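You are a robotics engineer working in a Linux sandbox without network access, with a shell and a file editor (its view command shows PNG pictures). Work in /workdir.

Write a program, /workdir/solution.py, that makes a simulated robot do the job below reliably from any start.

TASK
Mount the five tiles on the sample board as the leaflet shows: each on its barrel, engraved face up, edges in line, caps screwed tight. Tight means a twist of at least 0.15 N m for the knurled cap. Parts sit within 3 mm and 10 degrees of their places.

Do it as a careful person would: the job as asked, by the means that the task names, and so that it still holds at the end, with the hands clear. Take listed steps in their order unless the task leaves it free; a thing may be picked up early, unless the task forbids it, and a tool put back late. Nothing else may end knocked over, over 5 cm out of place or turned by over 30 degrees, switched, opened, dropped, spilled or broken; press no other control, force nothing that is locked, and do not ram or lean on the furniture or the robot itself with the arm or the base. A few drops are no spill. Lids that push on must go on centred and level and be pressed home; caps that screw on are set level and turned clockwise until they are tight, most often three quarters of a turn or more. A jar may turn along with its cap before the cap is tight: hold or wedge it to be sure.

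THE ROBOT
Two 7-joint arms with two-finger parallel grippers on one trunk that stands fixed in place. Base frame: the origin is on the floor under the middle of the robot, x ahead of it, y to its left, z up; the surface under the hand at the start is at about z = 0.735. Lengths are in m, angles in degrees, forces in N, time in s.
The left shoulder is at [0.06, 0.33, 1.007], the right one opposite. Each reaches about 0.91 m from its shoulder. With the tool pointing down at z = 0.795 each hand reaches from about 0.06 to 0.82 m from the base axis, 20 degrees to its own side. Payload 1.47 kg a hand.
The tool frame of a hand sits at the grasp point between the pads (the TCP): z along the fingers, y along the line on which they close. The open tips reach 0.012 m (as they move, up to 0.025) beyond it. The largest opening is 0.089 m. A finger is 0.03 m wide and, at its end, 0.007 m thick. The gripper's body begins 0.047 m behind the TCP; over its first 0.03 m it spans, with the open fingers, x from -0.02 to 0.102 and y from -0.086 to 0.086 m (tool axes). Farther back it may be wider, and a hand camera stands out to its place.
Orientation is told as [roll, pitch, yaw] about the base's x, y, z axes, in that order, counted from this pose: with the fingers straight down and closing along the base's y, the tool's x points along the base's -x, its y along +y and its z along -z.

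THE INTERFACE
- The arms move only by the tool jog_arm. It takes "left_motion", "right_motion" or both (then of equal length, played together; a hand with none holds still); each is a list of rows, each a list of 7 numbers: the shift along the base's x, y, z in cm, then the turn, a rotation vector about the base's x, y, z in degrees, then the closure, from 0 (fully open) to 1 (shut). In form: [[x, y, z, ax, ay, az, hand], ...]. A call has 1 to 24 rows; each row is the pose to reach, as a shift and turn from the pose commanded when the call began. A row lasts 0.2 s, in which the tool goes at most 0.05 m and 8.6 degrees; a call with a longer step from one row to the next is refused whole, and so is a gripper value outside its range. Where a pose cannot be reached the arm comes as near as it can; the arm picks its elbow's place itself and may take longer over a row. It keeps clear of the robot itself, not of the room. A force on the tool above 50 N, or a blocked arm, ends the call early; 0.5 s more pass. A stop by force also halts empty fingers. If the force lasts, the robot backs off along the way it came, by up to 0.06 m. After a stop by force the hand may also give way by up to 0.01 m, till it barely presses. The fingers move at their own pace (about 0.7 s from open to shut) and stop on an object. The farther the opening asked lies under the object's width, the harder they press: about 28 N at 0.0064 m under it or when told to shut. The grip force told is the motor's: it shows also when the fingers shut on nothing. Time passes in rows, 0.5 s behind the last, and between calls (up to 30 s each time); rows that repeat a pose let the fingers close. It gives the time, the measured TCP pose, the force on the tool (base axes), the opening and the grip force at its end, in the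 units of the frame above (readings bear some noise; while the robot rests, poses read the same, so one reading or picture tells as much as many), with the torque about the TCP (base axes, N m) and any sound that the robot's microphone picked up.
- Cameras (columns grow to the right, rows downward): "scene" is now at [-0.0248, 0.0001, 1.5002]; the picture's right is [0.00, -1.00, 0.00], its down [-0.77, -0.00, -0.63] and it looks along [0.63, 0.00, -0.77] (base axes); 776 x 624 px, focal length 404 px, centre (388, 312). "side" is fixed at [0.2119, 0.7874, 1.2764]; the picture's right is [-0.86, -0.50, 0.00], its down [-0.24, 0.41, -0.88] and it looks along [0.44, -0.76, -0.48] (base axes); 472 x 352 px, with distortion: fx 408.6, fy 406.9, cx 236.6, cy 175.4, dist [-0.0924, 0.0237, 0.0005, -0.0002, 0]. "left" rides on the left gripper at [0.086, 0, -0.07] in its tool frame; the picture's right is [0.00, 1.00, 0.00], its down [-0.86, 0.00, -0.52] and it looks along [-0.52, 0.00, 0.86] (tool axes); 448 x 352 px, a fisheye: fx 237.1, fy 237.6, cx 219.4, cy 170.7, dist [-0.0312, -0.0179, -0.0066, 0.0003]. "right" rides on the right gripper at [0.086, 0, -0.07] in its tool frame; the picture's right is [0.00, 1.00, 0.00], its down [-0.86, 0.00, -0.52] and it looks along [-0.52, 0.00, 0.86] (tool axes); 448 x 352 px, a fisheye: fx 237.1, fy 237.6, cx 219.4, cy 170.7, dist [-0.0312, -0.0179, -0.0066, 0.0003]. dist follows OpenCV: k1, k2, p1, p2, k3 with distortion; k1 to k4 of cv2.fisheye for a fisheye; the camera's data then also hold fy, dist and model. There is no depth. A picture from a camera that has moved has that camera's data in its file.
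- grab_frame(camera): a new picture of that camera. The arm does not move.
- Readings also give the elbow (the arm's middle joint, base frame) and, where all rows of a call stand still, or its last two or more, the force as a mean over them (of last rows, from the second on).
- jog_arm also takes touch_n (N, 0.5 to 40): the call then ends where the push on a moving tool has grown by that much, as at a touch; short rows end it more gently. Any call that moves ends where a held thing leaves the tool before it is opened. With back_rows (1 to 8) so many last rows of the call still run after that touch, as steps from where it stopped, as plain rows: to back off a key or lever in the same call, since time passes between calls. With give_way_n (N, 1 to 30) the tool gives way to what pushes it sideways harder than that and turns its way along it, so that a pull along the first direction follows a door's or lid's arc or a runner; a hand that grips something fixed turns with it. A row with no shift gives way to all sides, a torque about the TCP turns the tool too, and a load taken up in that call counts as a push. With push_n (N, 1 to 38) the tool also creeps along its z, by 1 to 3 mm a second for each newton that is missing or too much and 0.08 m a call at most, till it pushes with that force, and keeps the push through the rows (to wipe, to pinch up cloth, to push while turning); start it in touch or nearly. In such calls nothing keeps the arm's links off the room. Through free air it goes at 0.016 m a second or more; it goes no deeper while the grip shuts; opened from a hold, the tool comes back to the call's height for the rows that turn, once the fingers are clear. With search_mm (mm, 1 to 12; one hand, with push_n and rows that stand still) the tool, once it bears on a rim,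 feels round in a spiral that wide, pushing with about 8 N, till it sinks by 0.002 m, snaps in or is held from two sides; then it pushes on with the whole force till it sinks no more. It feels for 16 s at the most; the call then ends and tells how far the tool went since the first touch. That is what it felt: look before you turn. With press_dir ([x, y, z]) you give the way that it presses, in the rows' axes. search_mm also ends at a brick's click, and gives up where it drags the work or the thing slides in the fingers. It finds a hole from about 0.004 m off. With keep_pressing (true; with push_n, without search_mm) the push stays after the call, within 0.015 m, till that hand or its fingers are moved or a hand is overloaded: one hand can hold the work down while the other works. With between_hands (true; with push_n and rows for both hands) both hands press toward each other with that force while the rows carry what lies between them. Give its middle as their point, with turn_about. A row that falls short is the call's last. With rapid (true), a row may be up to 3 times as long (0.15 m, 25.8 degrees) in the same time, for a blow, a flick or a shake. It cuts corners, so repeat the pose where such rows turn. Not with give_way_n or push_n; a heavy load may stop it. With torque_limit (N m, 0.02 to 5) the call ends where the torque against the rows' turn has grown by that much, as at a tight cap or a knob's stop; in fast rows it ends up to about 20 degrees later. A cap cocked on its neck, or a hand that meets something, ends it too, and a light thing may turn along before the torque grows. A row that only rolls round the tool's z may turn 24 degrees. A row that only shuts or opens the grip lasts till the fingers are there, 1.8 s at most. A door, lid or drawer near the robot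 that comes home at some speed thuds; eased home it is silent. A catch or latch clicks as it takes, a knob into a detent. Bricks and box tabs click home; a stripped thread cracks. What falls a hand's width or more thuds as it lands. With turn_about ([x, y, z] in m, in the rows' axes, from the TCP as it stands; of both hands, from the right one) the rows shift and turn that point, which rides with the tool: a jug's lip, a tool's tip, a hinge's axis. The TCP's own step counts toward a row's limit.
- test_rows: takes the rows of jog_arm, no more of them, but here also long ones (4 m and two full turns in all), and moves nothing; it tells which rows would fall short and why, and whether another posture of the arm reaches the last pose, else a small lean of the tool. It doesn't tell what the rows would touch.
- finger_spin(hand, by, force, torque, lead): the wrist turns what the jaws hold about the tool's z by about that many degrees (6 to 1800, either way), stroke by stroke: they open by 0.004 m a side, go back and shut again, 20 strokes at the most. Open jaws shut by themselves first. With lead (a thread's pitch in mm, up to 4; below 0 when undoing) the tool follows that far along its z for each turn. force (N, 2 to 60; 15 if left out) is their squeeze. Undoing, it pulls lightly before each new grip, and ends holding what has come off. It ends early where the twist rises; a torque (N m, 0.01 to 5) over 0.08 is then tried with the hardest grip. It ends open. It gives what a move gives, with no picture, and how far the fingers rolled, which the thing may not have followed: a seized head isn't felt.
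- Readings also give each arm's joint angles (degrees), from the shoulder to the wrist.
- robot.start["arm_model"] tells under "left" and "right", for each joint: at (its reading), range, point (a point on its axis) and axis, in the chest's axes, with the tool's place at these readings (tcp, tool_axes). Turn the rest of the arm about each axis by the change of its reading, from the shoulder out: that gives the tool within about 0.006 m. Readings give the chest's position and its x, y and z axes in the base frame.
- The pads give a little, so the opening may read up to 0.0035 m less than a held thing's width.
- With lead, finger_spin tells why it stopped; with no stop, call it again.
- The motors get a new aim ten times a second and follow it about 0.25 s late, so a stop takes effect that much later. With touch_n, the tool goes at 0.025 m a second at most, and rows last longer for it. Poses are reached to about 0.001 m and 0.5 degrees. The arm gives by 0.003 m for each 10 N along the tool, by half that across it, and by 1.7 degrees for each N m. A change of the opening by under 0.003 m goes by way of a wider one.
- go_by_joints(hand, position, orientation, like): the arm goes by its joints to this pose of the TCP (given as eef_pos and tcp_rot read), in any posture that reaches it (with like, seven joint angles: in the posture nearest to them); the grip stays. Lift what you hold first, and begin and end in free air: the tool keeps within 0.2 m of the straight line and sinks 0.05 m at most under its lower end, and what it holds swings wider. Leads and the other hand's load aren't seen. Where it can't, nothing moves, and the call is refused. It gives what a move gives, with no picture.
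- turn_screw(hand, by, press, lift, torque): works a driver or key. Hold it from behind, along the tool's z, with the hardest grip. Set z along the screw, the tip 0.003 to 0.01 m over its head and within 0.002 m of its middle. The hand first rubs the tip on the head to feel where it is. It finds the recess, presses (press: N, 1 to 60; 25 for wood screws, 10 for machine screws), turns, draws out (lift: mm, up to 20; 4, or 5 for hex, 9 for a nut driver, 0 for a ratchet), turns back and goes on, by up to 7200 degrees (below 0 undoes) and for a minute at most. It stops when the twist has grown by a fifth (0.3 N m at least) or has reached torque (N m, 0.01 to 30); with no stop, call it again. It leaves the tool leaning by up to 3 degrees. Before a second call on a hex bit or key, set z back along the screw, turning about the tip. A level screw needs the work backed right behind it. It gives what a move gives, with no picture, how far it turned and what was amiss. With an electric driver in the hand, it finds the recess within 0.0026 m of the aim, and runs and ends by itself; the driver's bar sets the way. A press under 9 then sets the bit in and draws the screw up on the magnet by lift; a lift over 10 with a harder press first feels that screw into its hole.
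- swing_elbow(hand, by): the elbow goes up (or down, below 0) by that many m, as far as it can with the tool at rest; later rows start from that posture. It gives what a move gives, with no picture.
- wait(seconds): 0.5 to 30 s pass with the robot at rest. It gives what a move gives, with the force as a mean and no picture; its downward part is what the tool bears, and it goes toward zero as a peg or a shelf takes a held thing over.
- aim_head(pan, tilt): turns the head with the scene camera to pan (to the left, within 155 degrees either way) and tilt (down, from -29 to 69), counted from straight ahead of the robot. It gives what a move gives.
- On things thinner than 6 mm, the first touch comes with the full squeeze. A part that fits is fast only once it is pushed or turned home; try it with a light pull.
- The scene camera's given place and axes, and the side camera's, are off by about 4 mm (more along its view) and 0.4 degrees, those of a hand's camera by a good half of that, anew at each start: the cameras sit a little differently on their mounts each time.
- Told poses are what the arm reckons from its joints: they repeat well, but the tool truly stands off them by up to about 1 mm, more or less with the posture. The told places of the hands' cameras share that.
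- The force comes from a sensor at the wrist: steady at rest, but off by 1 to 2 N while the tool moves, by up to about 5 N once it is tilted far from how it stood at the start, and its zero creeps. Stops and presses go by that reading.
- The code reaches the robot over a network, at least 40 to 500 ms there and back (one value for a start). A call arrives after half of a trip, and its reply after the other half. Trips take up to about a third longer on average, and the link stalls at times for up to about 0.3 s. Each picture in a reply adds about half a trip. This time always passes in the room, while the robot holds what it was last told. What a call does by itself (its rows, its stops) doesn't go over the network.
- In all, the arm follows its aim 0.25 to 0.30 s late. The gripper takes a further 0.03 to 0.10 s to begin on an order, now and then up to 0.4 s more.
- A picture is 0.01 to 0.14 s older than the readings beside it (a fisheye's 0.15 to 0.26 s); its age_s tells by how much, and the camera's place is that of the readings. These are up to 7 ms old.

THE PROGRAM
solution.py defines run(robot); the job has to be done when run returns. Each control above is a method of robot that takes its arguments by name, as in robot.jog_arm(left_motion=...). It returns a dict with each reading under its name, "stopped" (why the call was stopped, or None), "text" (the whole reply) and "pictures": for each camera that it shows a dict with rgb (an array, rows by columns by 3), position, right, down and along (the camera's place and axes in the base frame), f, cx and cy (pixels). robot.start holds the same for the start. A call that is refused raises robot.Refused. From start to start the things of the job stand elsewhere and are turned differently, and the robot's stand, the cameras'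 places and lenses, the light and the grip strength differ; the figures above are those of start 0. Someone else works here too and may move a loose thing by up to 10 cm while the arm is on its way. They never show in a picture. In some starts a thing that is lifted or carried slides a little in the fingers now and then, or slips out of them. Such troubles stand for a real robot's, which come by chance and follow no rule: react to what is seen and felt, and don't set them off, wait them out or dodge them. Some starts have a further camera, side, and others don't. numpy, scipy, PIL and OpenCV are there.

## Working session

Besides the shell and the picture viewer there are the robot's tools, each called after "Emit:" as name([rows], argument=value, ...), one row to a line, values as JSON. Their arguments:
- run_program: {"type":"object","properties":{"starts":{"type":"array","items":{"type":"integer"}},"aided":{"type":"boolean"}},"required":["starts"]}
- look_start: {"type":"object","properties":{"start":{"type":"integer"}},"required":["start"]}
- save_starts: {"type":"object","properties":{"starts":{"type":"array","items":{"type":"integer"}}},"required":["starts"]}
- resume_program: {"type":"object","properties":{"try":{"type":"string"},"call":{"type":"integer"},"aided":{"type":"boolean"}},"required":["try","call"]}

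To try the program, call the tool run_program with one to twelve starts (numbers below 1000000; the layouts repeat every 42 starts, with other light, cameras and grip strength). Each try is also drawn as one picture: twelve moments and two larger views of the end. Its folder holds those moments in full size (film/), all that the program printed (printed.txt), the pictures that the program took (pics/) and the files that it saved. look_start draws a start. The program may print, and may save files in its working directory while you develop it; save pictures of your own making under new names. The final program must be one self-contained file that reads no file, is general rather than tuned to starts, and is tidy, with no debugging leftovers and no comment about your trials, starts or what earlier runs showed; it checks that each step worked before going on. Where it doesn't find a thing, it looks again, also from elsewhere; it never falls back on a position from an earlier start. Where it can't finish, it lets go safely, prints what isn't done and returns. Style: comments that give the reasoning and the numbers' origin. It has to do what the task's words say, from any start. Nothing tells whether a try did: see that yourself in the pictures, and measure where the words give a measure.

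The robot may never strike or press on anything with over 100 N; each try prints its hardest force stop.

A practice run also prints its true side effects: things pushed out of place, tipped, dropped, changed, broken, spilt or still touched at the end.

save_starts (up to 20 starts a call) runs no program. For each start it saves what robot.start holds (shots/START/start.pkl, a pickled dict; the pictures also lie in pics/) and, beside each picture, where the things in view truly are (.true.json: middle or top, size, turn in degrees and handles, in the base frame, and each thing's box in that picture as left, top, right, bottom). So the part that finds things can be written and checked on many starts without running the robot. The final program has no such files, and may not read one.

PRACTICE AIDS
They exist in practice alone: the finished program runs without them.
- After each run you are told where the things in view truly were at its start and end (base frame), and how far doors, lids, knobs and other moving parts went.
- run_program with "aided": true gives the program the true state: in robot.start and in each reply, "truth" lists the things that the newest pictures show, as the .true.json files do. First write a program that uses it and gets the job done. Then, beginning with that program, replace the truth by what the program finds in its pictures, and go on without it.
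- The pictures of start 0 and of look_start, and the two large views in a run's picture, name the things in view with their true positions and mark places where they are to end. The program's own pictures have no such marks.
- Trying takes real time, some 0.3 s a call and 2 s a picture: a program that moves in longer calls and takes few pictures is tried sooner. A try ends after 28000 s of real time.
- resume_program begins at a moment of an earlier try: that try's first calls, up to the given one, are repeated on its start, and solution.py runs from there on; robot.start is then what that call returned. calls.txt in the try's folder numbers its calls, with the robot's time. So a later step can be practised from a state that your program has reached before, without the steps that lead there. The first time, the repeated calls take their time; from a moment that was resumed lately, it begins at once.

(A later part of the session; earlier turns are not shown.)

```bash
cd /workdir; cat src/a_base.py; cat dev/y5.py; cat dev/hook0.py
```

```text
"""Mounts the five tiles on the sample board, as the leaflet shows.

The leaflet's order: short barrels on the three front studs, tall barrels on the two back ones, the front tiles
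(white, beige, black), the back tiles (red, teal), then a cap on every stud. Each tile has its engraved face up and
two of its corners on a line along the board.

The head camera tells roughly where things are. It is off by several millimetres, too much for a bore that has to
go over a stud, so each part and each stud is measured again with the camera of the hand that deals with it, just
before it does. That also shows what somebody has moved meanwhile. Every step is checked: a grip by the opening of
the fingers, a seat by its depth and in a picture, a cap by the twist that it bears. A part that slips away is
sought, stood up again and mounted anew.

Lengths are in m, angles in degrees, forces in N and twists in N m; places are in the base frame. The sections:
the kit, pictures, finding things, the arm, the bench, screwing, the job.
"""
import copy

import cv2
import numpy as np
from scipy import ndimage as ndi
from scipy.optimize import least_squares
from scipy.spatial.transform import Rotation

# ======== The kit ========
# Sizes are measured on the parts. Only the table's height is a place, and it comes from the robot's description.

TABLE = 0.735
BOARD_TOP = TABLE + 0.014
BOARD_HALF = np.array([0.170, 0.068])

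# The studs from the board's middle, each named after the tile that the leaflet puts on it. Seen from the lettered
# front margin, x runs to the right and y away. The zigzag is that of hexagons with parallel edges: 72 mm from each
# stud to the next, at 30 degrees to the board's length.
STUDS = {"white": (-0.1247, -0.009), "beige": (0.0, -0.009), "black": (0.1247, -0.009),
         "red": (-0.06235, 0.027), "teal": (0.06235, 0.027)}
TILES = tuple(STUDS)

# A tile's kind is its colour, and its width is that across the flats. The kind None is a small round part that has
# not been seen from near yet; it counts as large as the largest.
HEIGHT = {"short barrel": 0.014, "tall barrel": 0.028, "cap": 0.014, None: 0.028, **dict.fromkeys(TILES, 0.008)}
WIDTH = {"short barrel": 0.024, "tall barrel": 0.024, "cap": 0.022, None: 0.024, **dict.fromkeys(TILES, 0.054)}
UP = np.array([0.0, 0.0, 1.0])


def wrap(angle, period=360.0):
    """The angle of least size that is the same up to whole periods."""
    return (angle + period / 2) % period - period / 2


def direction(angle):
    a = np.radians(angle)
    return np.stack([np.cos(a), np.sin(a)], -1)


def azimuth(vector):
    return np.degrees(np.arctan2(vector[1], vector[0]))


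def turned(points, angle):
    c, s = direction(angle)
    return np.asarray(points, float) @ np.array([[c, s], [-s, c]])


def placed(points, pose):
    """Points of a thing's own frame in the base frame; pose is x, y, yaw."""
    return turned(points, pose[2]) + np.asarray(pose[:2])


def at_height(xy, z):
    xy = np.asarray(xy, float)
    return np.concatenate([xy, np.broadcast_to(z, xy.shape[:-1])[..., None]], -1)


def norm(v):
    return np.linalg.norm(v, axis=-1)


def polygon_outline(sides, step):
    """Points and outward normals along sides given as (normal angle, distance, half length)."""
    points, normals = [], []
    for angle, distance, half in sides:
        for t in np.linspace(-half, half, int(2 * half / step) + 1):
            points.append(turned([distance, t], angle))
            normals.append(direction(angle))
    return np.array(points), np.array(normals)


def circle_outline(radius):
    normals = direction(np.arange(0, 360, 7.5))
    return radius * normals, normals


# The sides stop short of the corners, where an edge has no clear direction.
BOARD_OUTLINE = polygon_outline([(0, 0.170, 0.054), (180, 0.170, 0.054),
                                 (90, 0.068, 0.156), (270, 0.068, 0.156)], 0.004)
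TILE_OUTLINE = polygon_outline([(a, 0.027, 0.013) for a in range(30, 360, 60)], 0.002)


# ======== Pictures ========
# There is no depth, but every thing rests on a known surface and has a known height. So things are found by laying
# their outlines onto the edges in a picture, which also holds up better than colour does under changing light.

class View:
    """A picture with its camera, and a mask of the pixels that show the bench."""

    def __init__(self, picture, fix=np.zeros(6)):
        self.rgb = np.asarray(picture["rgb"], np.float32)
        # The told axes are rounded; the nearest rotation makes them square again.
        u, _, vt = np.linalg.svd(np.column_stack([picture[k] for k in ("right", "down", "along")]))
        self.told_axes, self.told_place = u @ vt, np.array(picture["position"], float)
        self.focal = np.array([picture["f"], picture.get("fy", picture["f"])])
        self.centre = np.array([picture["cx"], picture["cy"]])
        self.fisheye = picture["dist"] if picture.get("model") == "fisheye" else None
        self.usable = np.zeros(self.rgb.shape[:2], np.float32)
        self.usable[3:-3, 3:-3] = 1
        if self.fisheye is not None:
            # A hand camera has its own gripper in the lowest rows, and its image circle ends about 220 px out.
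            rows, columns = np.indices(self.usable.shape)
            self.usable[(rows > 295) | (np.hypot(columns - self.centre[0], rows - self.centre[1]) > 220)] = 0
        self.crests = {}
        self.correct(fix)

    def correct(self, fix):
        """Allows for how the camera sits on its mount: a shift and a rotation vector (rad) in its own axes."""
        self.place = self.told_place + self.told_axes @ fix[:3]
        self.axes = self.told_axes @ Rotation.from_rotvec(fix[3:]).as_matrix()

    def project(self, points):
        """The column and row of points, by the pinhole model or OpenCV's fisheye model."""
        q = (np.asarray(points) - self.place) @ self.axes
        if self.fisheye is None:
            return q[..., :2] / np.maximum(q[..., 2:], 1e-3) * self.focal + self.centre
        r = norm(q[..., :2]) + 1e-12
        t = np.minimum(np.arctan2(r, q[..., 2]), 1.4)   # farther off the axis the polynomial folds back
        bent = t * np.polyval([*self.fisheye[::-1], 1], t * t)
        return q[..., :2] * (bent / r)[..., None] * self.focal + self.centre

    def sample(self, points):
        """The colours at points of the room, and whether they are usable."""
        return self.pixels(self.project(points))

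    def pixels(self, uv):
        flat = uv.astype(np.float32).reshape(-1, uv.shape[-2], 2)
        rgb, usable = (cv2.remap(image, flat[..., 0], flat[..., 1], cv2.INTER_LINEAR)
                       for image in (self.rgb, self.usable))
        return rgb.reshape(*uv.shape[:-1], 3), usable.reshape(uv.shape[:-1]) > 0.99

    def hide(self, points):
        """Masks a solid that is given by its corners."""
        hull = cv2.convexHull(np.round(self.project(points)).astype(np.int32))
        cv2.fillConvexPoly(self.usable, hull, 0)
        self.crests.clear()

    def edges(self, blur):
        """The picture's edge field, thinned to the crests of the edges, with the usable mask as third layer."""
        if blur not in self.crests:
            (cos, sin), power = edge_field(self.rgb, self.usable > 0, blur)
            crest = np.sqrt(power / (ndi.maximum_filter(power, 5) + 1e-9))
            self.crests[blur] = np.dstack([cos * crest, sin * crest, self.usable]).astype(np.float32)
        return self.crests[blur]


def shades(rgb):
    """Brightness, warmth (red over blue) and greenness, as logarithms.

    A difference of these between two spots does not depend on the light's strength or colour cast. The 8 counts
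    keep the grain of dark pixels from being blown up.
    """
    r, g, b = np.moveaxis(np.log(rgb + 8), -1, 0)
    return np.stack([(r + g + b) / 3, r - b, g - (r + b) / 2], -1)


def edge_field(rgb, usable, blur):
    """Edge strength from 0 to 1, split by the cosine and sine of twice the edge normal's angle; and the raw power.

    With the doubled angle an edge counts alike whichever side is the brighter. Brightness weighs less than colour,
    as shadows change it too. The strength levels off above the grain, for which the median power stands, so that
    a faint edge counts nearly as much as a stark one.
    """
    smooth = cv2.GaussianBlur(shades(rgb) * np.float32([0.7, 1, 1]), (0, 0), blur)
    gy, gx = np.gradient(smooth, axis=(0, 1))
    power = (gx * gx + gy * gy).sum(-1)
    inner = ndi.binary_erosion(usable, iterations=3)
    floor = 8 * np.median(power[inner]) + 1e-4 if inner.any() else 1
    return [(e.sum(-1) * inner / (power + floor)).astype(np.float32) for e in (gx * gx - gy * gy, 2 * gx * gy)], power


class Plan:
    """A view redrawn as from straight above, true to scale for what lies at the height z."""

    def __init__(self, view, centre, half, step, z, blur=1.0):
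        self.step = step
        n = np.round(np.broadcast_to(half, 2) / step).astype(int)
        self.xy = np.stack(np.meshgrid(*[centre[i] + step * np.arange(-n[i], n[i] + 1) for i in (0, 1)]), -1)
        self.rgb, self.usable = view.sample(at_height(self.xy, z))
        self.edges, _ = edge_field(self.rgb, self.usable, blur)

    def match(self, outline, yaws=(0,)):
        """For each spot, the best score of an outline set there and its yaw.

        The score is the mean edge strength along the outline: 1 with an edge all round, about 0 on mere texture.
        """
        best = np.full(self.usable.shape, -1, np.float32)
        best_yaw = np.zeros(self.usable.shape)
        n = int(norm(outline[0]).max() / self.step) + 2
        for yaw in yaws:
            points, normals = turned(outline[0], yaw), turned(outline[1], yaw)
            column, row = (np.round(points / self.step).astype(int) + n).T
            score = 0
            for edges, weight in zip(self.edges, (normals[:, 0] ** 2 - normals[:, 1] ** 2, 2 * normals.prod(1))):
                kernel = np.zeros((2 * n + 1, 2 * n + 1), np.float32)
                np.add.at(kernel, (row, column), weight / len(points))
                score = score + cv2.filter2D(edges, -1, kernel, borderType=cv2.BORDER_CONSTANT)
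            best_yaw[score > best] = yaw
            best = np.maximum(best, score)
        return best, best_yaw

    def peaks(self, score, least, apart):
        """The indices of the local maxima, the highest first."""
        top = (score >= least) & (score == ndi.maximum_filter(score, 2 * int(apart / self.step) + 1))
        return sorted(zip(*np.nonzero(top)), key=lambda i: -score[i])
"""planning for parts at the leaflet's foot"""
from ds import *
import lib
from lib import *
lib.dbg=lambda *a:None
for run in ('027_start257','027_start252','027_start260'):
    P=[p for p in pics(run) if p.endswith('scene.png')]
    class R: start=pickle.load(open('/workdir/shots/0/start.pkl','rb'))
    job=Job(R()); b=job.bench; sv=Survey(View(load(P[0]))); b.board=sv.find_board(); sv.map_room(b.board); b.survey=sv
    print(run,'leaflet',np.round(sv.leaflet,3))
    for kind,axis in (('cap',UP),('cap',-UP),('cap',np.array([0,1.,0])),('tall barrel',np.array([0,1.,0])),('red',UP)):
      for side in (-0.15,0,0.15):
        r=0.027 if kind=='red' else 0.011
        xy=placed((-r,side),sv.leaflet); p=Part(kind,xy,sv.leaflet[2]+90 ,axis=axis); arm=job.nearest_arm(xy)
        g=b.best_grip(arm,p,LEANS); aw=b.awkward_grips(job.arms,p); way=b.way_out(p)
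        heading=arm.bearing(xy)+wrap(azimuth(way)-arm.bearing(xy),180); tips=at_height(xy+0.15*way,TABLE)
        L=[lean for lean in LEANS if arm.can_grip(kind,xy+way/2,heading,lean) and b.off_leaflet(tips-tool_axes(heading,lean)@(-0.015*(lean>0),0,tip_length(0)),heading,lean,0)]
        print('  ',kind,axis,np.round(xy,2),arm.side,'best',g[0] is not None and (round(g[0]*1e3,1),round(wrap(g[1]-arm.bearing(xy))),g[2]),'awk',[(round(a[0]*1e3),round(a[3]),a[4]) for a in aw[:3]],'way',round(azimuth(way)),'drag leans',L[:1])
def hook(job):
    robot=job.robot
    b=[t for t in robot.start['truth'] if 'board' in t['name']]
    if b and any(norm(np.array(b[0]['centre'][:2])-c)<0.004 for c in UNDO_BOARDS): return undo_hook(job)
    if not b or not any(norm(np.array(b[0]['centre'][:2])-c)<0.004 for c in DROP_BOARDS): return
    rng=np.random.default_rng(int(abs(robot.start['left_eef_pos'][0])*1e4+robot.start['pictures']['scene']['rgb'][::50,::50].sum()))
    todo=set(map(tuple,[STEPS[rng.integers(5)],STEPS[5+rng.integers(5)],STEPS[11],STEPS[12+rng.integers(2)],STEPS[14]]))
    far={STEPS[rng.choice([2,4,9,14,14,14])]}
    print('DROP MODE',todo,far); shift=set()
    examine=job.examine
    def limited(*a):
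        if _T[0]>2300: raise Missing('practice time is up')
        return examine(*a)
    job.examine=limited
    def no_screw(self): self.tight=True
    Screwing.tighten=no_screw
    plain=job.set_on
    def set_on(arm,stud,lean):
        kind=arm.held.kind
        if (kind,stud) in shift:
            shift.clear(); d=np.r_[0.04*direction(rng.random()*360),rng.normal()*4]; job.bench.board=job.bench.board+d; dbg('BOARD SHIFT',d)
        if (kind,stud) in far:
            far.clear(); sv=job.bench.survey; start=arm.position
            side=np.clip(turned(arm.shoulder[:2]-sv.leaflet[:2],-sv.leaflet[2])[1],-0.18,0.18)*rng.uniform(0.3,1)
            xy=placed((-0.013-0.017*(kind in TILES),side),sv.leaflet); heading=sv.leaflet[2]
            L=[l for l in (36,39,42,45) if job.bench.hand_fits(arm,Part(kind,xy,foot=TABLE+0.012),heading,l,0)]
            dbg('FAR',xy,L)
            if L:
                tcp=at_height(xy,TABLE+0.012)+grip_offset(kind,heading,L[0])
                job.travel(arm,at_height(tcp[:2],TRAVEL+0.005),heading,L[0]); arm.touch_down(tcp,3); arm.let_go(); arm.rise()
                robot.wait(seconds=2); robot.grab_frame(camera='scene')
                name={'cap':'knurled cap'}.get(kind,kind+' tile' if kind in TILES else kind)
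                dbg('DROPPED FAR',kind,[(x['centre'],x['tilt'],turned(np.array(x['centre'][:2])-sv.leaflet[:2],-sv.leaflet[2])) for x in _TR[0] if x['name']==name and norm(np.array(x['centre'][:2])-xy)<0.1])
                raise Slip(kind,start,start)
        if (kind,stud) in todo:
            todo.remove((kind,stud)); xy=job.bench.stud(stud)
            heading=job.bench.board[2]+job.bench.mounting_turn(arm,kind,stud,lean)
            goal=at_height(xy-0.03*direction(heading)*rng.random(),AIM-0.03*rng.random())
            start=arm.aim; t=min(rng.random()*1.25,1); arm.held=None
            if t<1:
                n=int(max(norm(goal-start)/0.045,3))+1; k=int(t*n)
                arm.reply=robot.jog_arm(**{arm.side+'_motion':[[*(100*(goal-start)*(i+1)/n).tolist(),0,0,0,1.0 if i<k else 1-(WIDTH[kind]+0.02)/WIDEST] for i in range(n)]}); arm.aim=arm.position
            else:
                arm.go(goal,heading,lean); arm.grip(WIDTH[kind]+0.02)
            robot.wait(seconds=2); robot.grab_frame(camera='scene')
            name={'cap':'knurled cap'}.get(kind,kind+' tile' if kind in TILES else kind)
            dbg('DROPPED',kind,'t',t,[(x['centre'],x['tilt']) for x in _TR[0] if x['name']==name and not any(norm(np.array(x['centre'][:2])-p.xy)<0.015 and (p.kind==kind or p.kind is None) for p in job.bench.loose+job.bench.on_studs())])
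            raise Slip(kind,start,arm.position)
        plain(arm,stud,lean)
    job.set_on=set_on

def undo_hook(job):
    rng=np.random.default_rng(int(job.robot.start['pictures']['scene']['rgb'][::50,::50].sum()))
    flips=set(rng.choice(TILES,3,replace=False)); askew={TILES[rng.integers(5)]}; print('UNDO MODE',flips,askew)
    fetch,check,work=job.fetch,job.check_seated,job.work
    def new_fetch(kind,stud,takers,lean):
        if kind in flips:
            flips.remove(kind); p=[p for p in job.bench.loose if p.kind==kind]
            p=p and job.inspect(job.nearest_arm(p[0].xy),p[0])
            if p:
                dbg('FLIP',kind); p.axis=-UP; job.set_right(p); job.robot.grab_frame(camera='scene'); dbg('FLIPPED',[(x['centre'],x['tilt']) for x in _TR[0] if x['name']==kind+' tile'])
        return fetch(kind,stud,takers,lean)
    def new_check(view,kind,stud):
        e=check(view,kind,stud)
        if kind in askew and job.screwings[stud].tight:
            askew.clear(); dbg('ASKEW',stud); return 15.
        return e
    def new_work():
        work()
        if not job.steps_left():
            dbg('DISMOUNT')
            def undo():
                job.slip=Slip('cap',*map(job.bench.stud,BACK))
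                for stud in BACK: job.dismount(stud)
            job.attempt(undo); job.come_clear(); work()
    job.fetch,job.check_seated,job.work=new_fetch,new_check,new_work
```

```bash
cd /workdir; cat src/d_arm.py
```

```text
# ======== The arm ========

SHOULDER = {"left": np.array([0.06, 0.33, 1.007]), "right": np.array([0.06, -0.33, 1.007])}
WIDEST = 0.0887
# Heights of the TCP. In travel, a held tall barrel hangs 15 mm below it and passes 2 cm over the highest cap. From
# a little higher, a hand camera sees enough of the board's outline to aim by.
TRAVEL = 0.836
AIM = 0.865
# The hand points straight down where it can, and leans only as much as it needs to reach far places.
LEANS = range(0, 46, 3)
# The leans at which a round part (False) or a tile (True) is gripped and set down in order to tip it over. A round
# part falls flat from within 16 degrees of upright; a tile has to pass the vertical to land on its other face.
TIPPING = {False: (-12, 62), True: (-22, 80)}


class Setback(Exception):
    """A step went wrong in a way that calls for looking again and another attempt."""


class NoRoom(Setback):
    """No spot on the table suits a part and the hand that holds it."""


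class Miss(Setback):
    """The hand has not got hold of a part."""


class Slip(Setback):
    """A part has left the fingers somewhere between two points."""

    def __init__(self, kind, start, end):
        super().__init__(f"the {label(kind)} has slipped out of the fingers")
        self.kind, self.path = kind, np.linspace(start[:2], end[:2], 3)


def label(kind):
    return f"{kind} tile" if kind in TILES else kind or "part"


def tool_axes(heading, lean):
    """Heading is the way the camera side points; a lean lifts that side and points the fingers outward."""
    return Rotation.from_euler("yz", [-lean, heading], degrees=True).as_matrix() @ np.diag([1.0, -1.0, -1.0])


def tip_length(width):
    """How far the fingertips reach beyond the TCP: they swing on 55 mm links, from 12 mm open to 25 mm nearly shut."""
    return np.sqrt(0.055 ** 2 - (width / 2 - 0.0089) ** 2) - 0.030


def grip_offset(kind, heading, lean):
    """From the middle of a part's underside to the TCP that holds it.

    The lowest corner of the fingertips, which are 30 mm wide, stays 2 mm above that underside. A leaning hand holds
    the part up to 8 mm off the middle of its pads, toward the low corner, where they still reach down its flank.
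    """
    along = -0.008 * min(max(lean / 15, -lean / 10), 1) if lean >= 0 or kind not in TILES else 0.006
    sine = np.sin(np.radians(lean))
    height = 0.002 + 0.015 * abs(sine) + along * sine
    return height * UP - tool_axes(heading, lean) @ (along, 0, tip_length(WIDTH[kind]))


def hand_points(width):
    """Corners of the fingers, the gripper's body, the camera and the wrist's housing, in the tool frame."""
    tip, half = tip_length(width), width / 2
    rows = [(x, half + out, tip - up) for x in (-0.015, 0, 0.015)
            for out, up in ((0, 0), (0.007, 0), (0.012, 0.015), (0.022, 0.04))]
    rows += [(x, half + 0.042, -0.047) for x in (-0.02, 0.02)]
    rows += [(0.105, 0.025, -0.047), (0.115, 0.025, -0.09), (0.05, 0.06, -0.11)]
    rows += [(x, y, z) for x, y in ((-0.06, 0.012), (-0.05, 0.035), (-0.05, 0.05))
             for z in np.arange(-0.09, -0.26, -0.02)]
    return np.array([(x, side * y, z) for x, y, z in rows for side in (-1, 1)])


class Arm:
    """One arm with its hand and camera.

    The hand's attitude is told by heading and lean. Its swing is the heading counted from the bearing, the way from
    the shoulder to the hand; the last joint's range allows swings of about 140 degrees either way.
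    """

    def __init__(self, robot, side):
        self.robot, self.side, self.shoulder = robot, side, SHOULDER[side]
        self.reply = robot.start
        self.closure = 0.0
        self.camera_fix = np.zeros(6)
        self.parked = False
        # The part in the fingers, the middle of its underside in the tool frame, and the opening and lean at the grip.
        self.held = self.offset = self.gripped = self.grip_lean = None
        self.aim = self.position        # rows count from the commanded position, which is not told

    def read(self, name):
        return np.array(self.reply[f"{self.side}_{name}"], float)

    @property
    def position(self):
        return self.read("eef_pos")

    @property
    def axes(self):
        return Rotation.from_euler("xyz", self.read("tcp_rot"), degrees=True).as_matrix() @ tool_axes(180, 0)

    @property
    def heading(self):
        return np.degrees(np.arctan2(self.axes[0, 1], -self.axes[1, 1]))

    @property
    def lean(self):
        return np.degrees(np.arcsin(self.axes[2, 0]))

    @property
    def width(self):
        return float(self.read("gripper_width"))

    def bearing(self, point):
        return azimuth(point[:2] - self.shoulder[:2])

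    def reaches(self, position, heading, lean):
        """By the arm's model, the wrist is 0.247 m behind the TCP and 0.076 m beside the tool's axis.

        At 0.64 m from the shoulder to the wrist, the elbow still has a little bend left.
        """
        z = tool_axes(heading, lean)[:, 2]
        wrist = position - 0.247 * z - self.shoulder
        along = wrist @ z
        return np.hypot(norm(wrist - along * z) - 0.076, along) <= 0.640

    def can_grip(self, kind, xy, heading, lean):
        """Whether the arm reaches a part at this spot, from the table up to the travel height."""
        offset = grip_offset(kind, heading, lean)
        return all(self.reaches(np.r_[xy + offset[:2], z], heading, lean) for z in (TABLE + offset[2], TRAVEL + 0.005))

    def gets_at(self, part):
        """Whether the arm reaches a part with some lean."""
        return any(self.can_grip(part.kind, part.xy, self.bearing(part.xy), lean) for lean in LEANS)

    def jog(self, rows, **options):
        """Plays rows of a shift in m and a turn in degrees; returns why the call was stopped, if it was."""
        start, self.aim = self.position, self.aim + rows[-1][:3]
        rows = [[*(100 * np.array(row[:3], float)).tolist(), *map(float, row[3:]), self.closure] for row in rows]
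        self.reply = self.robot.jog_arm(**{f"{self.side}_motion": rows}, **options)
        self.parked = False
        # After a stop or a move that the robot has steered, the command is where the tool is. Otherwise it is the sum
        # of the rows, drawn a little toward the reading while the tool is free, so that errors do not add up.
        lag = self.position - self.aim
        if self.reply["stopped"] or "out of reach" in self.reply["text"] or {"push_n", "turn_about"} & set(options):
            self.aim = self.position
        elif norm(self.read("wrist_force")) < 2 and norm(lag) < 0.002:
            self.aim = self.aim + 0.2 * lag
        note(self, 'jog', len(rows), options)  #DBG
        # The pads give by 3.5 mm at the most; fingers that have closed farther have lost their part.
        if self.held and self.width < self.gripped - 0.005:
            part, self.held = self.held, None
            raise Slip(part.kind, start, self.position)
        return self.reply["stopped"]

    def way(self, position, heading=None, lean=None, step=0.045):
        """The positions and axes, one per row, on the straight way to a pose.

        Rows stay a tenth under their limits of 0.05 m and 8.6 degrees. The hand turns by way of a swing of 0, be
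        that the longer way round, as the last joint cannot pass its stop.
        """
        heading0, lean0 = self.heading, self.lean
        heading, lean = heading0 if heading is None else heading, lean0 if lean is None else lean
        bearing0, bearing = self.bearing(self.aim), self.bearing(position)
        turn = wrap(heading - bearing) - wrap(heading0 - bearing0) + bearing - bearing0
        count = int(max(norm(position - self.aim) / step, np.hypot(turn, lean - lean0) / 7.8)) + 1
        return [(self.aim + t * (position - self.aim), tool_axes(heading0 + t * turn, lean0 + t * (lean - lean0)))
                for t in np.arange(1, count + 1) / count]

    def glide(self, position, heading=None, lean=None, step=0.045, rest=0, **options):
        """Goes straight toward a pose and rests there for so many rows; returns why it was stopped, if it was."""
        poses = self.way(position, heading, lean, step)
        poses += poses[-1:] * rest
        for first in range(0, len(poses), 22):
            rows = [[*(place - self.aim), *Rotation.from_matrix(axes @ self.axes.T).as_rotvec(degrees=True)]
                    for place, axes in poses[first:first + 22]]
            if self.jog(rows, **options):
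                break
        return self.reply["stopped"]

    def go(self, position, heading=None, lean=None, rest=0):
        """A move through free air, which has to arrive. The arm's own error is about 1 mm, and 2.5 mm are allowed."""
        for _ in range(3):
            stopped = self.glide(position, heading, lean, rest=rest)
            if not stopped and norm(self.position - position) > 0.0025:
                stopped = self.jog([np.zeros(6)] * 3)       # the arm may only be late
            if stopped:
                raise Setback(f"the {self.side} arm was stopped: {stopped}")
            if norm(self.position - position) <= 0.0025:
                return
            self.aim = self.position
        raise Setback(f"the {self.side} arm fell short")

    def rise(self):
        if self.position[2] < TRAVEL - 0.003:
            self.go(np.r_[self.aim[:2], TRAVEL])

    def touch_down(self, position, force, step=0.005):
        """A slow move that ends at a touch; returns whether there was one.

        The force is off by up to 2 N in motion, so no touch is asked for under 2.5 N.
        """
        return bool(self.glide(position, step=step, touch_n=force))

    def comes_free(self):
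        """Tells whether what the fingers hold follows a light pull upward."""
        return not self.touch_down(self.position + 0.008 * UP, 3, step=0.002)

    def set_opening(self, width):
        """The opening for the moves that follow."""
        self.closure = float(np.clip(1 - width / WIDEST, 0, 1))

    def grip(self, width):
        self.set_opening(width)
        self.jog([np.zeros(6)])

    def take(self, part, width):
        """Shuts the fingers on a part that is this wide between them, and checks that they have stopped on it."""
        self.grip(0)
        if not width - 0.004 < self.width < width + 0.003:
            raise Miss(f"the fingers did not close on the {label(part.kind)}")
        self.held, self.gripped, self.grip_lean = part, self.width, round(self.lean)
        # The fingers have drawn the part to the middle between them; along the pads it is where it was seen.
        self.offset = (at_height(part.xy, part.foot) - self.position) @ self.axes * (1, 0, 1)

    def let_go(self):
        """Opens by 6 mm a side: clear of the part, and short of its neighbours."""
        self.held = None
        self.grip(min(self.width + 0.012, WIDEST))

    def park(self):
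        """Takes the arm to its own side, out of the other's way and out of the head camera's sight of the work.

        The hand first rises well clear, since a move by the joints may sink by 5 cm on its way; if that move is
        refused, it tries from higher up. The posture asked for has the elbow up and the last joint near mid-range.
        """
        if self.parked:
            return
        sign = np.sign(self.shoulder[1])
        if self.position[2] < TRAVEL - 0.003:
            self.glide(np.r_[self.aim[:2], TRAVEL])
        if self.lean > LEANS.stop:
            self.glide(self.aim, lean=0)
        for height in (0.93, 0.98, 1.03, 1.08):
            back = np.clip(norm(self.aim[:2] - self.shoulder[:2]) - 0.45, 0, 0.08)
            self.glide(np.r_[self.aim[:2] - back * direction(self.bearing(self.aim)), max(self.aim[2], height)])
            if self.position[2] > 0.9:
                try:
                    self.reply = self.robot.go_by_joints(
                        hand=self.side, position=[0.25, 0.52 * sign, 1.0], orientation=[0, 0, -90 * sign],
                        like=[-45, -35, 0, 140, 0, 75, 45])
                except self.robot.Refused:
                    dbg('PARK REFUSED', self.position, self.read('joint angles'))  #DBG
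                    continue
                note(self, 'park')  #DBG
                self.aim, self.parked = self.position, not self.reply["stopped"]
                if self.parked:
                    return
        raise Setback(f"the {self.side} arm finds no way to its resting place")

    def view(self):
        """A picture from the hand's camera, without the fingers and what they hold."""
        view = View(self.robot.grab_frame(camera=self.side)["pictures"][self.side], self.camera_fix)
        half, tip = self.width / 2, tip_length(self.width)
        for side in (-1, 1):
            corners = [(x, side * (half + out), z) for x in (-0.017, 0.017)
                       for out, z in ((0, tip + 0.002), (0.013, tip + 0.002), (0, -0.05), (0.04, -0.05))]
            view.hide(self.position + np.array(corners) @ self.axes.T)
        if self.held:
            *xy, foot = self.position + self.axes @ self.offset
            view.hide(Part(self.held.kind, xy, self.heading, foot).hull())
        return view
```

```bash
cd /workdir; cat dev/ev.sh; W=170 sh dev/ev.sh 028_start312 | cut -c1-170 | tail -80
```

```text
#!/bin/sh
# events of a run: ev.sh RUN [from-time] [to-time]
grep -v '^   \.' /workdir/runs/$1/printed.txt | grep -v -E '^[0-9.]+ (track|SEAT|SEEN|INSERT|STEP|turn|look|pick|EXAMINE|calib|stock)|^Setback|  round|  tile |^ *$' | awk -v a=${2:-0} -v b=${3:-99999} '!(/stray/ && match($0,/score [0-9.]+/) && substr($0,RSTART+6,RLENGTH-6)+0<0.42) && (!($1+0>0) || ($1+0>=a && $1+0<=b))' | cut -c1-${W:-175}
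DROP MODE {('black', 'black'), ('cap', 'teal'), ('cap', 'beige'), ('short barrel', 'black'), ('cap', 'red')} {('tall barrel', 'teal')}
63.6 SEARCH sink 28.801 err [0.25 -1.96] relative [0.25 -1.96]
100.4 SEARCH sink 29.200 err [-1.0480 -0.2145] relative [-1.0487 -0.2112]
117.6 DROPPED short barrel t 1 (((0.572, -0.048, 0.756), 180))
117.6 SETBACK the short barrel has slipped out of the fingers
154.7   stray short barrel score 0.713 [0.5721 -0.0479 0.7568] [388.61 0.00 -24.50]
154.7 GRASP right short barrel [0.5721 -0.0479] 0.749 [-0.0000 0.0000 1.0000] swing -8.848 lean 0 width 0.024 gap 0.010
170.6 put down short barrel [0.5550 -0.1600] lean 0 above 1.966 [-1.30 29.90 20.90 115.80 -17.10 37.00 11.60] : the force on the tool changed by as mu
275.1 put down tall barrel [0.7200 -0.2350] lean 21 above 2.356 [-5.60 43.20 14.40 99.00 -24.80 19.30 17.30] : the force on the tool changed by as mu
287.3 FAR [0.8096 0.0562] (42, 45)
295.8 DROPPED FAR tall barrel (((0.781, 0.060, 0.747), 90, [-0.0416 -0.0725]))
295.8 SETBACK the tall barrel has slipped out of the fingers
364.8   stray tall barrel score 0.591 [0.7814 0.0611 0.7470] [368.59 90.00 -32.24]
364.8 GRASP left tall barrel [0.7814 0.0611] 0.737 [0.9888 0.1494 -0.0000] swing 29.032 lean 21 width 0.024 gap 0.004
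382.5 put down tall barrel [0.6450 0.3200] lean 21 above 4.156 [-11.40 30.80 10.10 120.40 -24.80 9.00 19.20]  the force on the tool changed by as muc
389.1   stray tall barrel score 0.676 [0.6442 0.3213 0.7488] [177.70 90.00 36.29]
389.1 GRASP left tall barrel [0.6442 0.3213] 0.739 [0.9992 -0.0401 -0.0000] swing -1.443 lean -12 width 0.024 gap 0.030
408.4 put down tall barrel [0.5850 0.3350] lean 62 above 10.655 [25.80 51.20 -26.50 146.40 -2.10 -75.30 22.40]  the force on the tool changed by as muc
493.6 put down beige [0.7200 -0.2350] lean 3 above 2.509 [-12.20 55.50 30.10 75.80 -30.50 53.50 15.70] : the force on the tool changed by as mu
515.8 SEARCH sink 15.100 err [-0.6211 -0.7732] relative [-0.9244 -0.3593]
530.2 DROPPED black t 0.609 (((0.539, -0.185, 0.739), 0))
530.2 SETBACK the black tile has slipped out of the fingers
610.0 SETBACK the fingers did not close on the black tile
647.4 SEARCH sink 14.897 err [-0.9491 -0.5731] relative [-1.1084 -0.0236]
737.0 DROPPED cap t 0.038 (((0.510, 0.017, 0.746), 90))
737.0 SETBACK the cap has slipped out of the fingers
763.0   stray cap score 0.484 [0.5104 0.0169 0.7490] [318.01 90.00 13.11]
763.0 GRASP left cap [0.5104 0.0169] 0.739 [0.7432 -0.6691 0.0000] swing -7.193 lean 0 width 0.022 gap 0.005
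780.6 put down cap [0.4650 0.0650] lean 0 above 6.626 [-18.70 35.60 53.00 122.80 -43.00 42.70 29.90]  the force on the tool changed by as muc
787.0   stray cap score 0.496 [0.4648 0.0654 0.7460] [326.29 90.00 4.58]
787.0 GRASP left cap [0.4648 0.0654] 0.736 [0.8318 -0.5550 -0.0000] swing -0.537 lean -12 width 0.022 gap 0.020
806.9 put down cap [0.4650 0.0050] lean 62 above 0.834 [52.80 50.60 -13.40 146.00 0.70 -77.80 11.40] 
874.8 DROPPED cap t 0.282 (((0.619, 0.413, 0.742), 180))
874.8 SETBACK the cap has slipped out of the fingers
910.8   stray cap score 0.495 [0.6193 0.4126 0.7421] [113.80 0.00 53.52]
910.8 GRASP left cap [0.6193 0.4126] 0.735 [0.0000 0.0000 1.0000] swing -8.396 lean 0 width 0.022 gap 0.102
926.9 put down cap [0.6000 0.4700] lean 0 above 2.240 [-51.80 42.70 42.10 105.00 -37.80 47.40 24.00]  the force on the tool changed by as muc
933.5 GRASP left cap [0.6009 0.4695] 0.735 [-0.0000 -0.0000 -1.0000] swing 5.541 lean -12 width 0.022 gap 0.130
951.3 put down cap [0.6000 0.5300] lean 62 above 6.334 [-73.40 41.20 48.40 133.50 -174.30 43.40 143.90]  the force on the tool changed by as muc
965.7   stray cap score 0.488 [0.5938 0.5190 0.7470] [200.39 90.00 69.90]
965.7 GRASP left cap [0.5938 0.5190] 0.737 [0.9373 0.3484 -0.0000] swing 0.897 lean -12 width 0.022 gap 0.137
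986.9 put down cap [0.5700 0.5750] lean 62 above 2.331 [-20.40 49.00 -5.80 138.80 -1.00 -69.60 4.60]  the force on the tool changed by as muc
1038.5 DROPPED cap t 0.964 (((0.619, -0.013, 0.778), 53))
1038.5 SETBACK the cap has slipped out of the fingers
1599.4   stray cap score 0.506 [0.6181 -0.0117 0.7776] [241.07 44.10 -5.99]
1606.8 DRAG cap [0.6181 -0.0117] 0.768 [0.3367 0.6090 -0.7181] way [-0.0433 0.0250] touched True 19.389
1609.4   dragged [-43.59 25.27 11.99] [-0.1000 0.1000 -0.1000]
1624.8   stray cap score 0.558 [0.6081 -0.0029 0.7553] [255.27 0.00 -42.92]
1640.8 DRAG cap [0.6081 -0.0029] 0.749 [0.0000 0.0000 1.0000] way [-0.0433 0.0250] touched True 25.106
1643.4   dragged [-42.90 24.39 13.31] [-0.2000 0.1000 -0.2000]
1657.6   stray cap score 0.530 [0.6082 -0.0030 0.7550] [247.69 0.00 49.20]
1657.6 GRASP left cap [0.6082 -0.0030] 0.748 [0.0000 0.0000 1.0000] swing -88.725 lean 0 width 0.022 gap -0.007
1665.7   touch above 32.856
1665.7 SETBACK (miss) the fingers met something beside the cap
1681.1   stray cap score 0.420 [0.6057 -0.0032 0.7552] [316.79 0.00 44.61]
1689.0 DRAG cap [0.6057 -0.0032] 0.748 [-0.0000 0.0000 1.0000] way [-0.0433 0.0250] touched True 23.400
1691.6   dragged [-42.99 24.97 10.20] [-0.3000 -0.1000 0.4000]
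1707.2   stray cap score 0.547 [0.6081 -0.0030 0.7563] [20.22 0.00 35.66]
1707.2 GRASP left cap [0.6081 -0.0030] 0.750 [0.0000 0.0000 1.0000] swing 91.277 lean 0 width 0.022 gap -0.007
1718.9   touch above 31.232
1718.9 SETBACK (miss) the fingers met something beside the cap
1733.8   stray cap score 0.478 [0.6058 -0.0032 0.7544] [196.37 0.00 40.28]
1741.4 DRAG cap [0.6058 -0.0032] 0.748 [0.0000 0.0000 1.0000] way [-0.0433 0.0250] touched True 31.917
1744.0   dragged [-43.52 24.62 18.52] [-0.1000 -0.1000 -0.2000]
1759.6   stray cap score 0.516 [0.6076 -0.0029 0.7561] [166.56 0.00 14.71]
1759.6 GRASP right cap [0.6076 -0.0029] 0.749 [0.0000 0.0000 1.0000] swing 29.149 lean 0 width 0.022 gap -0.007
1774.8   touch above 31.671
1774.8 SETBACK (miss) the fingers met something beside the cap
1993.6 put down cap [0.4800 0.1400] lean 0 above 2.540 [0.20 20.90 23.40 130.40 -15.90 31.20 11.50]  the force on the tool changed by as muc
1995.6 GRASP left red [0.6387 0.1439] 0.777 [0.0000 0.0000 1.0000] swing -11.927 lean 0 width 0.054 gap 0.015
2009.8 put down red [0.6450 0.3350] lean 0 above 2.364 [-11.70 38.50 12.80 99.80 -11.50 42.90 7.00]  the force on the tool changed by as muc
2011.8 GRASP left teal [0.6392 0.0192] 0.777 [0.0000 0.0000 1.0000] swing -1.537 lean 0 width 0.054 gap 0.015
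2018.4 SETBACK the fingers did not close on the teal tile
Giving up: practice time is up
Not done: cap for the teal tile
```

```bash
cd /workdir; W=150 sh dev/ev.sh 028_start308 900 | tail -40; echo ------; W=150 sh dev/ev.sh 028_start310 400 | tail -70
```

```text
DROP MODE {('beige', 'beige'), ('cap', 'beige'), ('short barrel', 'white'), ('cap', 'teal'), ('cap', 'black')} {('short barrel', 'black')}
1586.5 SETBACK the cap does not come off
2183.6 GRASP right cap [0.6086 -0.0051] 0.771 [-0.9975 0.0701 0.0000] swing -34.652 lean 0 width 0.022 gap 0.004
2191.3 SETBACK (miss) the fingers did not close on the cap
2203.9 GRASP left cap [0.6076 -0.0055] 0.773 [-0.9939 0.1107 0.0000] swing 25.137 lean 0 width 0.022 gap 0.005
2219.0 SETBACK (miss) the fingers did not close on the cap
2232.4 GRASP right cap [0.6038 -0.0097] 0.771 [-0.9941 0.1085 -0.0000] swing 53.276 lean 0 width 0.014 gap -0.008
2241.8   touch above 16.040
2241.8 SETBACK (miss) the fingers met something beside the cap
2261.1 DRAG cap [0.6040 -0.0089] 0.772 [-0.9963 0.0865 0.0000] way [0.0500 0.0000] touched False 1.669
Giving up: practice time is up
Not done: cap for the teal tile
------
DROP MODE {('short barrel', 'black'), ('black', 'black'), ('cap', 'red'), ('cap', 'teal'), ('cap', 'beige')} {('short barrel', 'black')}
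405.0 put down short barrel [0.6000 0.4250] lean 45 above 5.570 [22.90 40.90 -39.70 140.30 -24.50 -44.30 36.80]  the force on the tool changed by as m
425.8 DROPPED short barrel t 0.404 (((0.594, 0.389, 0.742), 0))
425.8 SETBACK the short barrel has slipped out of the fingers
507.6 SEARCH sink 28.699 err [-0.7077 0.0025] relative [-0.7075 0.0159]
547.2 SETBACK the fingers did not close on the tall barrel
659.5 put down black [0.6000 -0.1000] lean 0 above 2.364 [1.40 41.50 25.30 98.30 -23.30 45.60 14.50] : the force on the tool changed by as mu
681.0 DROPPED black t 0.406 (((0.595, 0.100, 0.768), 36))
681.0 SETBACK the black tile has slipped out of the fingers
Giving up: no black tile is to be found
Not done: black tile, red tile, teal tile, cap for the white tile, cap for the beige tile, cap for the black tile, cap for the red tile, cap for the t
```

```bash
cd /workdir; grep -v '^   \.' runs/028_start310/printed.txt | awk '$1+0>680' | grep -E 'stray|EXAMINE|stock' | cut -c1-150 | head -70; ls runs/028_start310/pics | tail -3
```

```text
702.7 stock [0.59 0.19 91.04] [0.71 0.25 -7.84] ((red, [0.4060 0.3780]), (teal, [0.4400 0.4900]), (cap, [0.4819 0.1053]), (cap, [0.4675 -0.0215]), (ca
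710.0 EXAMINE black [0.5955 0.0615] 3
710.0   stray black score 0.291 [0.6395 0.0454 0.7502] [207.34 0.00 28.59]
717.3 EXAMINE black [0.5932 0.1865] 3
717.3   stray black score 0.267 [0.5959 0.0999 0.7640] [94.56 27.71 56.84]
724.1 EXAMINE black [0.5910 0.3115] 3
724.1   stray black score 0.339 [0.6431 0.2287 0.7663] [1.05 75.21 56.04]
737.5 EXAMINE black [0.6018 -0.0988] 3
737.5   stray black score 0.231 [0.6900 -0.0049 0.8036] [84.10 30.11 52.45]
749.7 EXAMINE black [0.5086 0.4400] 3
749.7   stray black score 0.297 [0.4207 0.3810 0.7627] [129.30 8.82 28.46]
758.4 EXAMINE black [0.3697 0.7188] 3
758.4   stray black score 0.222 [0.3851 0.7652 0.7625] [270.26 90.00 21.27]
774.0 stock [0.59 0.19 90.98] [0.71 0.25 -7.88] ((red, [0.4060 0.3760]), (teal, [0.4360 0.4860]), (None, [0.4977 0.6243]), (None, [0.6434 -0.1848]), (
781.3 EXAMINE black [0.5954 0.0612] 3
781.3   stray black score 0.272 [0.6383 0.0447 0.7500] [281.34 0.00 16.15]
788.5 EXAMINE black [0.5933 0.1862] 3
788.5   stray black score 0.303 [0.5954 0.0990 0.7706] [127.66 34.09 -35.82]
795.5 EXAMINE black [0.5912 0.3112] 3
795.5   stray black score 0.329 [0.6431 0.2482 0.7721] [360.10 85.52 1.86]
802.5 EXAMINE black [0.4300 0.1500] 3
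802.5   stray black score 0.236 [0.5157 0.1886 0.7615] [361.09 71.75 39.74]
809.9 EXAMINE black [0.4300 0.3000] 3
809.9   stray black score 0.239 [0.5237 0.2967 0.7786] [374.67 44.85 -2.00]
823.7 EXAMINE black [0.4300 0.0000] 3
823.7   stray black score 0.237 [0.5229 0.1088 0.7413] [265.59 0.00 47.03]
835.7 EXAMINE black [0.4300 0.4500] 3
835.7   stray black score 0.198 [0.3625 0.3642 0.7411] [-21.45 0.00 54.23]
850.1 EXAMINE black [0.4300 -0.1500] 3
850.1   stray black score 0.190 [0.5341 -0.0722 0.7952] [376.68 20.60 -49.42]
860.8 EXAMINE black [0.4300 0.6000] 3
860.8   stray black score 0.224 [0.4353 0.5010 0.7596] [218.26 12.77 13.35]
874.0 EXAMINE black [0.4300 -0.3000] 3
874.0   stray black score 0.190 [0.5456 -0.2387 0.8053] [0.08 41.61 65.84]
881.9 EXAMINE black [0.5800 0.0000] 3
881.9   stray black score 0.301 [0.6376 0.0450 0.7500] [98.67 0.00 19.57]
892.7 EXAMINE black [0.4300 0.7500] 3
892.7   stray black score 0.195 [0.3533 0.7335 0.7360] [302.57 0.00 -2.54]
899.8 EXAMINE black [0.5800 0.4500] 3
899.8   stray black score 0.190 [0.6838 0.5094 0.8167] [9.41 40.00 49.30]
912.4 EXAMINE black [0.4300 -0.4500] 3
912.4   stray black score 0.246 [0.4720 -0.5048 0.8125] [272.13 42.32 26.59]
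920.9 EXAMINE black [0.5800 -0.1500] 3
920.9   stray black score 0.190 [0.6776 -0.0522 0.8171] [30.58 28.53 1.95]
933.5 EXAMINE black [0.7300 0.1500] 3
933.5   stray black score 0.330 [0.6589 0.2248 0.7605] [180.79 74.12 32.86]
941.7 EXAMINE black [0.5800 0.6000] 3
941.7   stray black score 0.190 [0.6855 0.6658 0.8003] [201.45 -29.24 85.64]
949.8 EXAMINE black [0.7300 0.3000] 3
949.8   stray black score 0.366 [0.6679 0.2831 0.7607] [180.74 68.23 25.93]
961.5 EXAMINE black [0.5800 -0.3000] 3
961.5   stray black score 0.190 [0.6870 -0.2611 0.8149] [-2.04 44.90 136.71]
970.2 EXAMINE black [0.7300 0.0000] 3
970.2   stray black score 0.298 [0.6363 0.0412 0.7528] [22.03 0.00 16.17]
981.7 EXAMINE black [0.5800 0.7500] 3
981.7   stray black score 0.182 [0.5684 0.7330 0.7360] [278.83 0.00 19.77]
989.1 EXAMINE black [0.7300 0.4500] 3
989.1   stray black score 0.230 [0.8303 0.5090 0.7936] [-2.45 29.91 34.24]
1000.6 EXAMINE black [0.5800 -0.4500] 3
1000.6   stray black score 0.240 [0.6235 -0.5028 0.8138] [264.25 43.07 43.48]
1008.7 EXAMINE black [0.7300 -0.1500] 3
1008.7   stray black score 0.254 [0.7899 -0.0674 0.7988] [76.25 44.99 34.98]
1024.6 EXAMINE black [0.7300 0.6000] 3
1024.6   stray black score 0.190 [0.8168 0.5246 0.7629] [1.96 64.74 59.10]
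1042.9 EXAMINE black [0.7300 -0.3000] 3
1042.9   stray black score 0.234 [0.8358 -0.3550 0.8134] [1.19 42.27 90.75]
1056.2 EXAMINE black [0.7300 0.7500] 3
1056.2   stray black score 0.183 [0.7717 0.7341 0.7361] [210.62 0.00 29.99]
1072.2 EXAMINE black [0.7300 -0.4500] 3
1072.2   stray black score 0.224 [0.7965 -0.5224 0.7889] [264.11 38.87 59.68]
911_left.png
915_scene.json
915_scene.png
```

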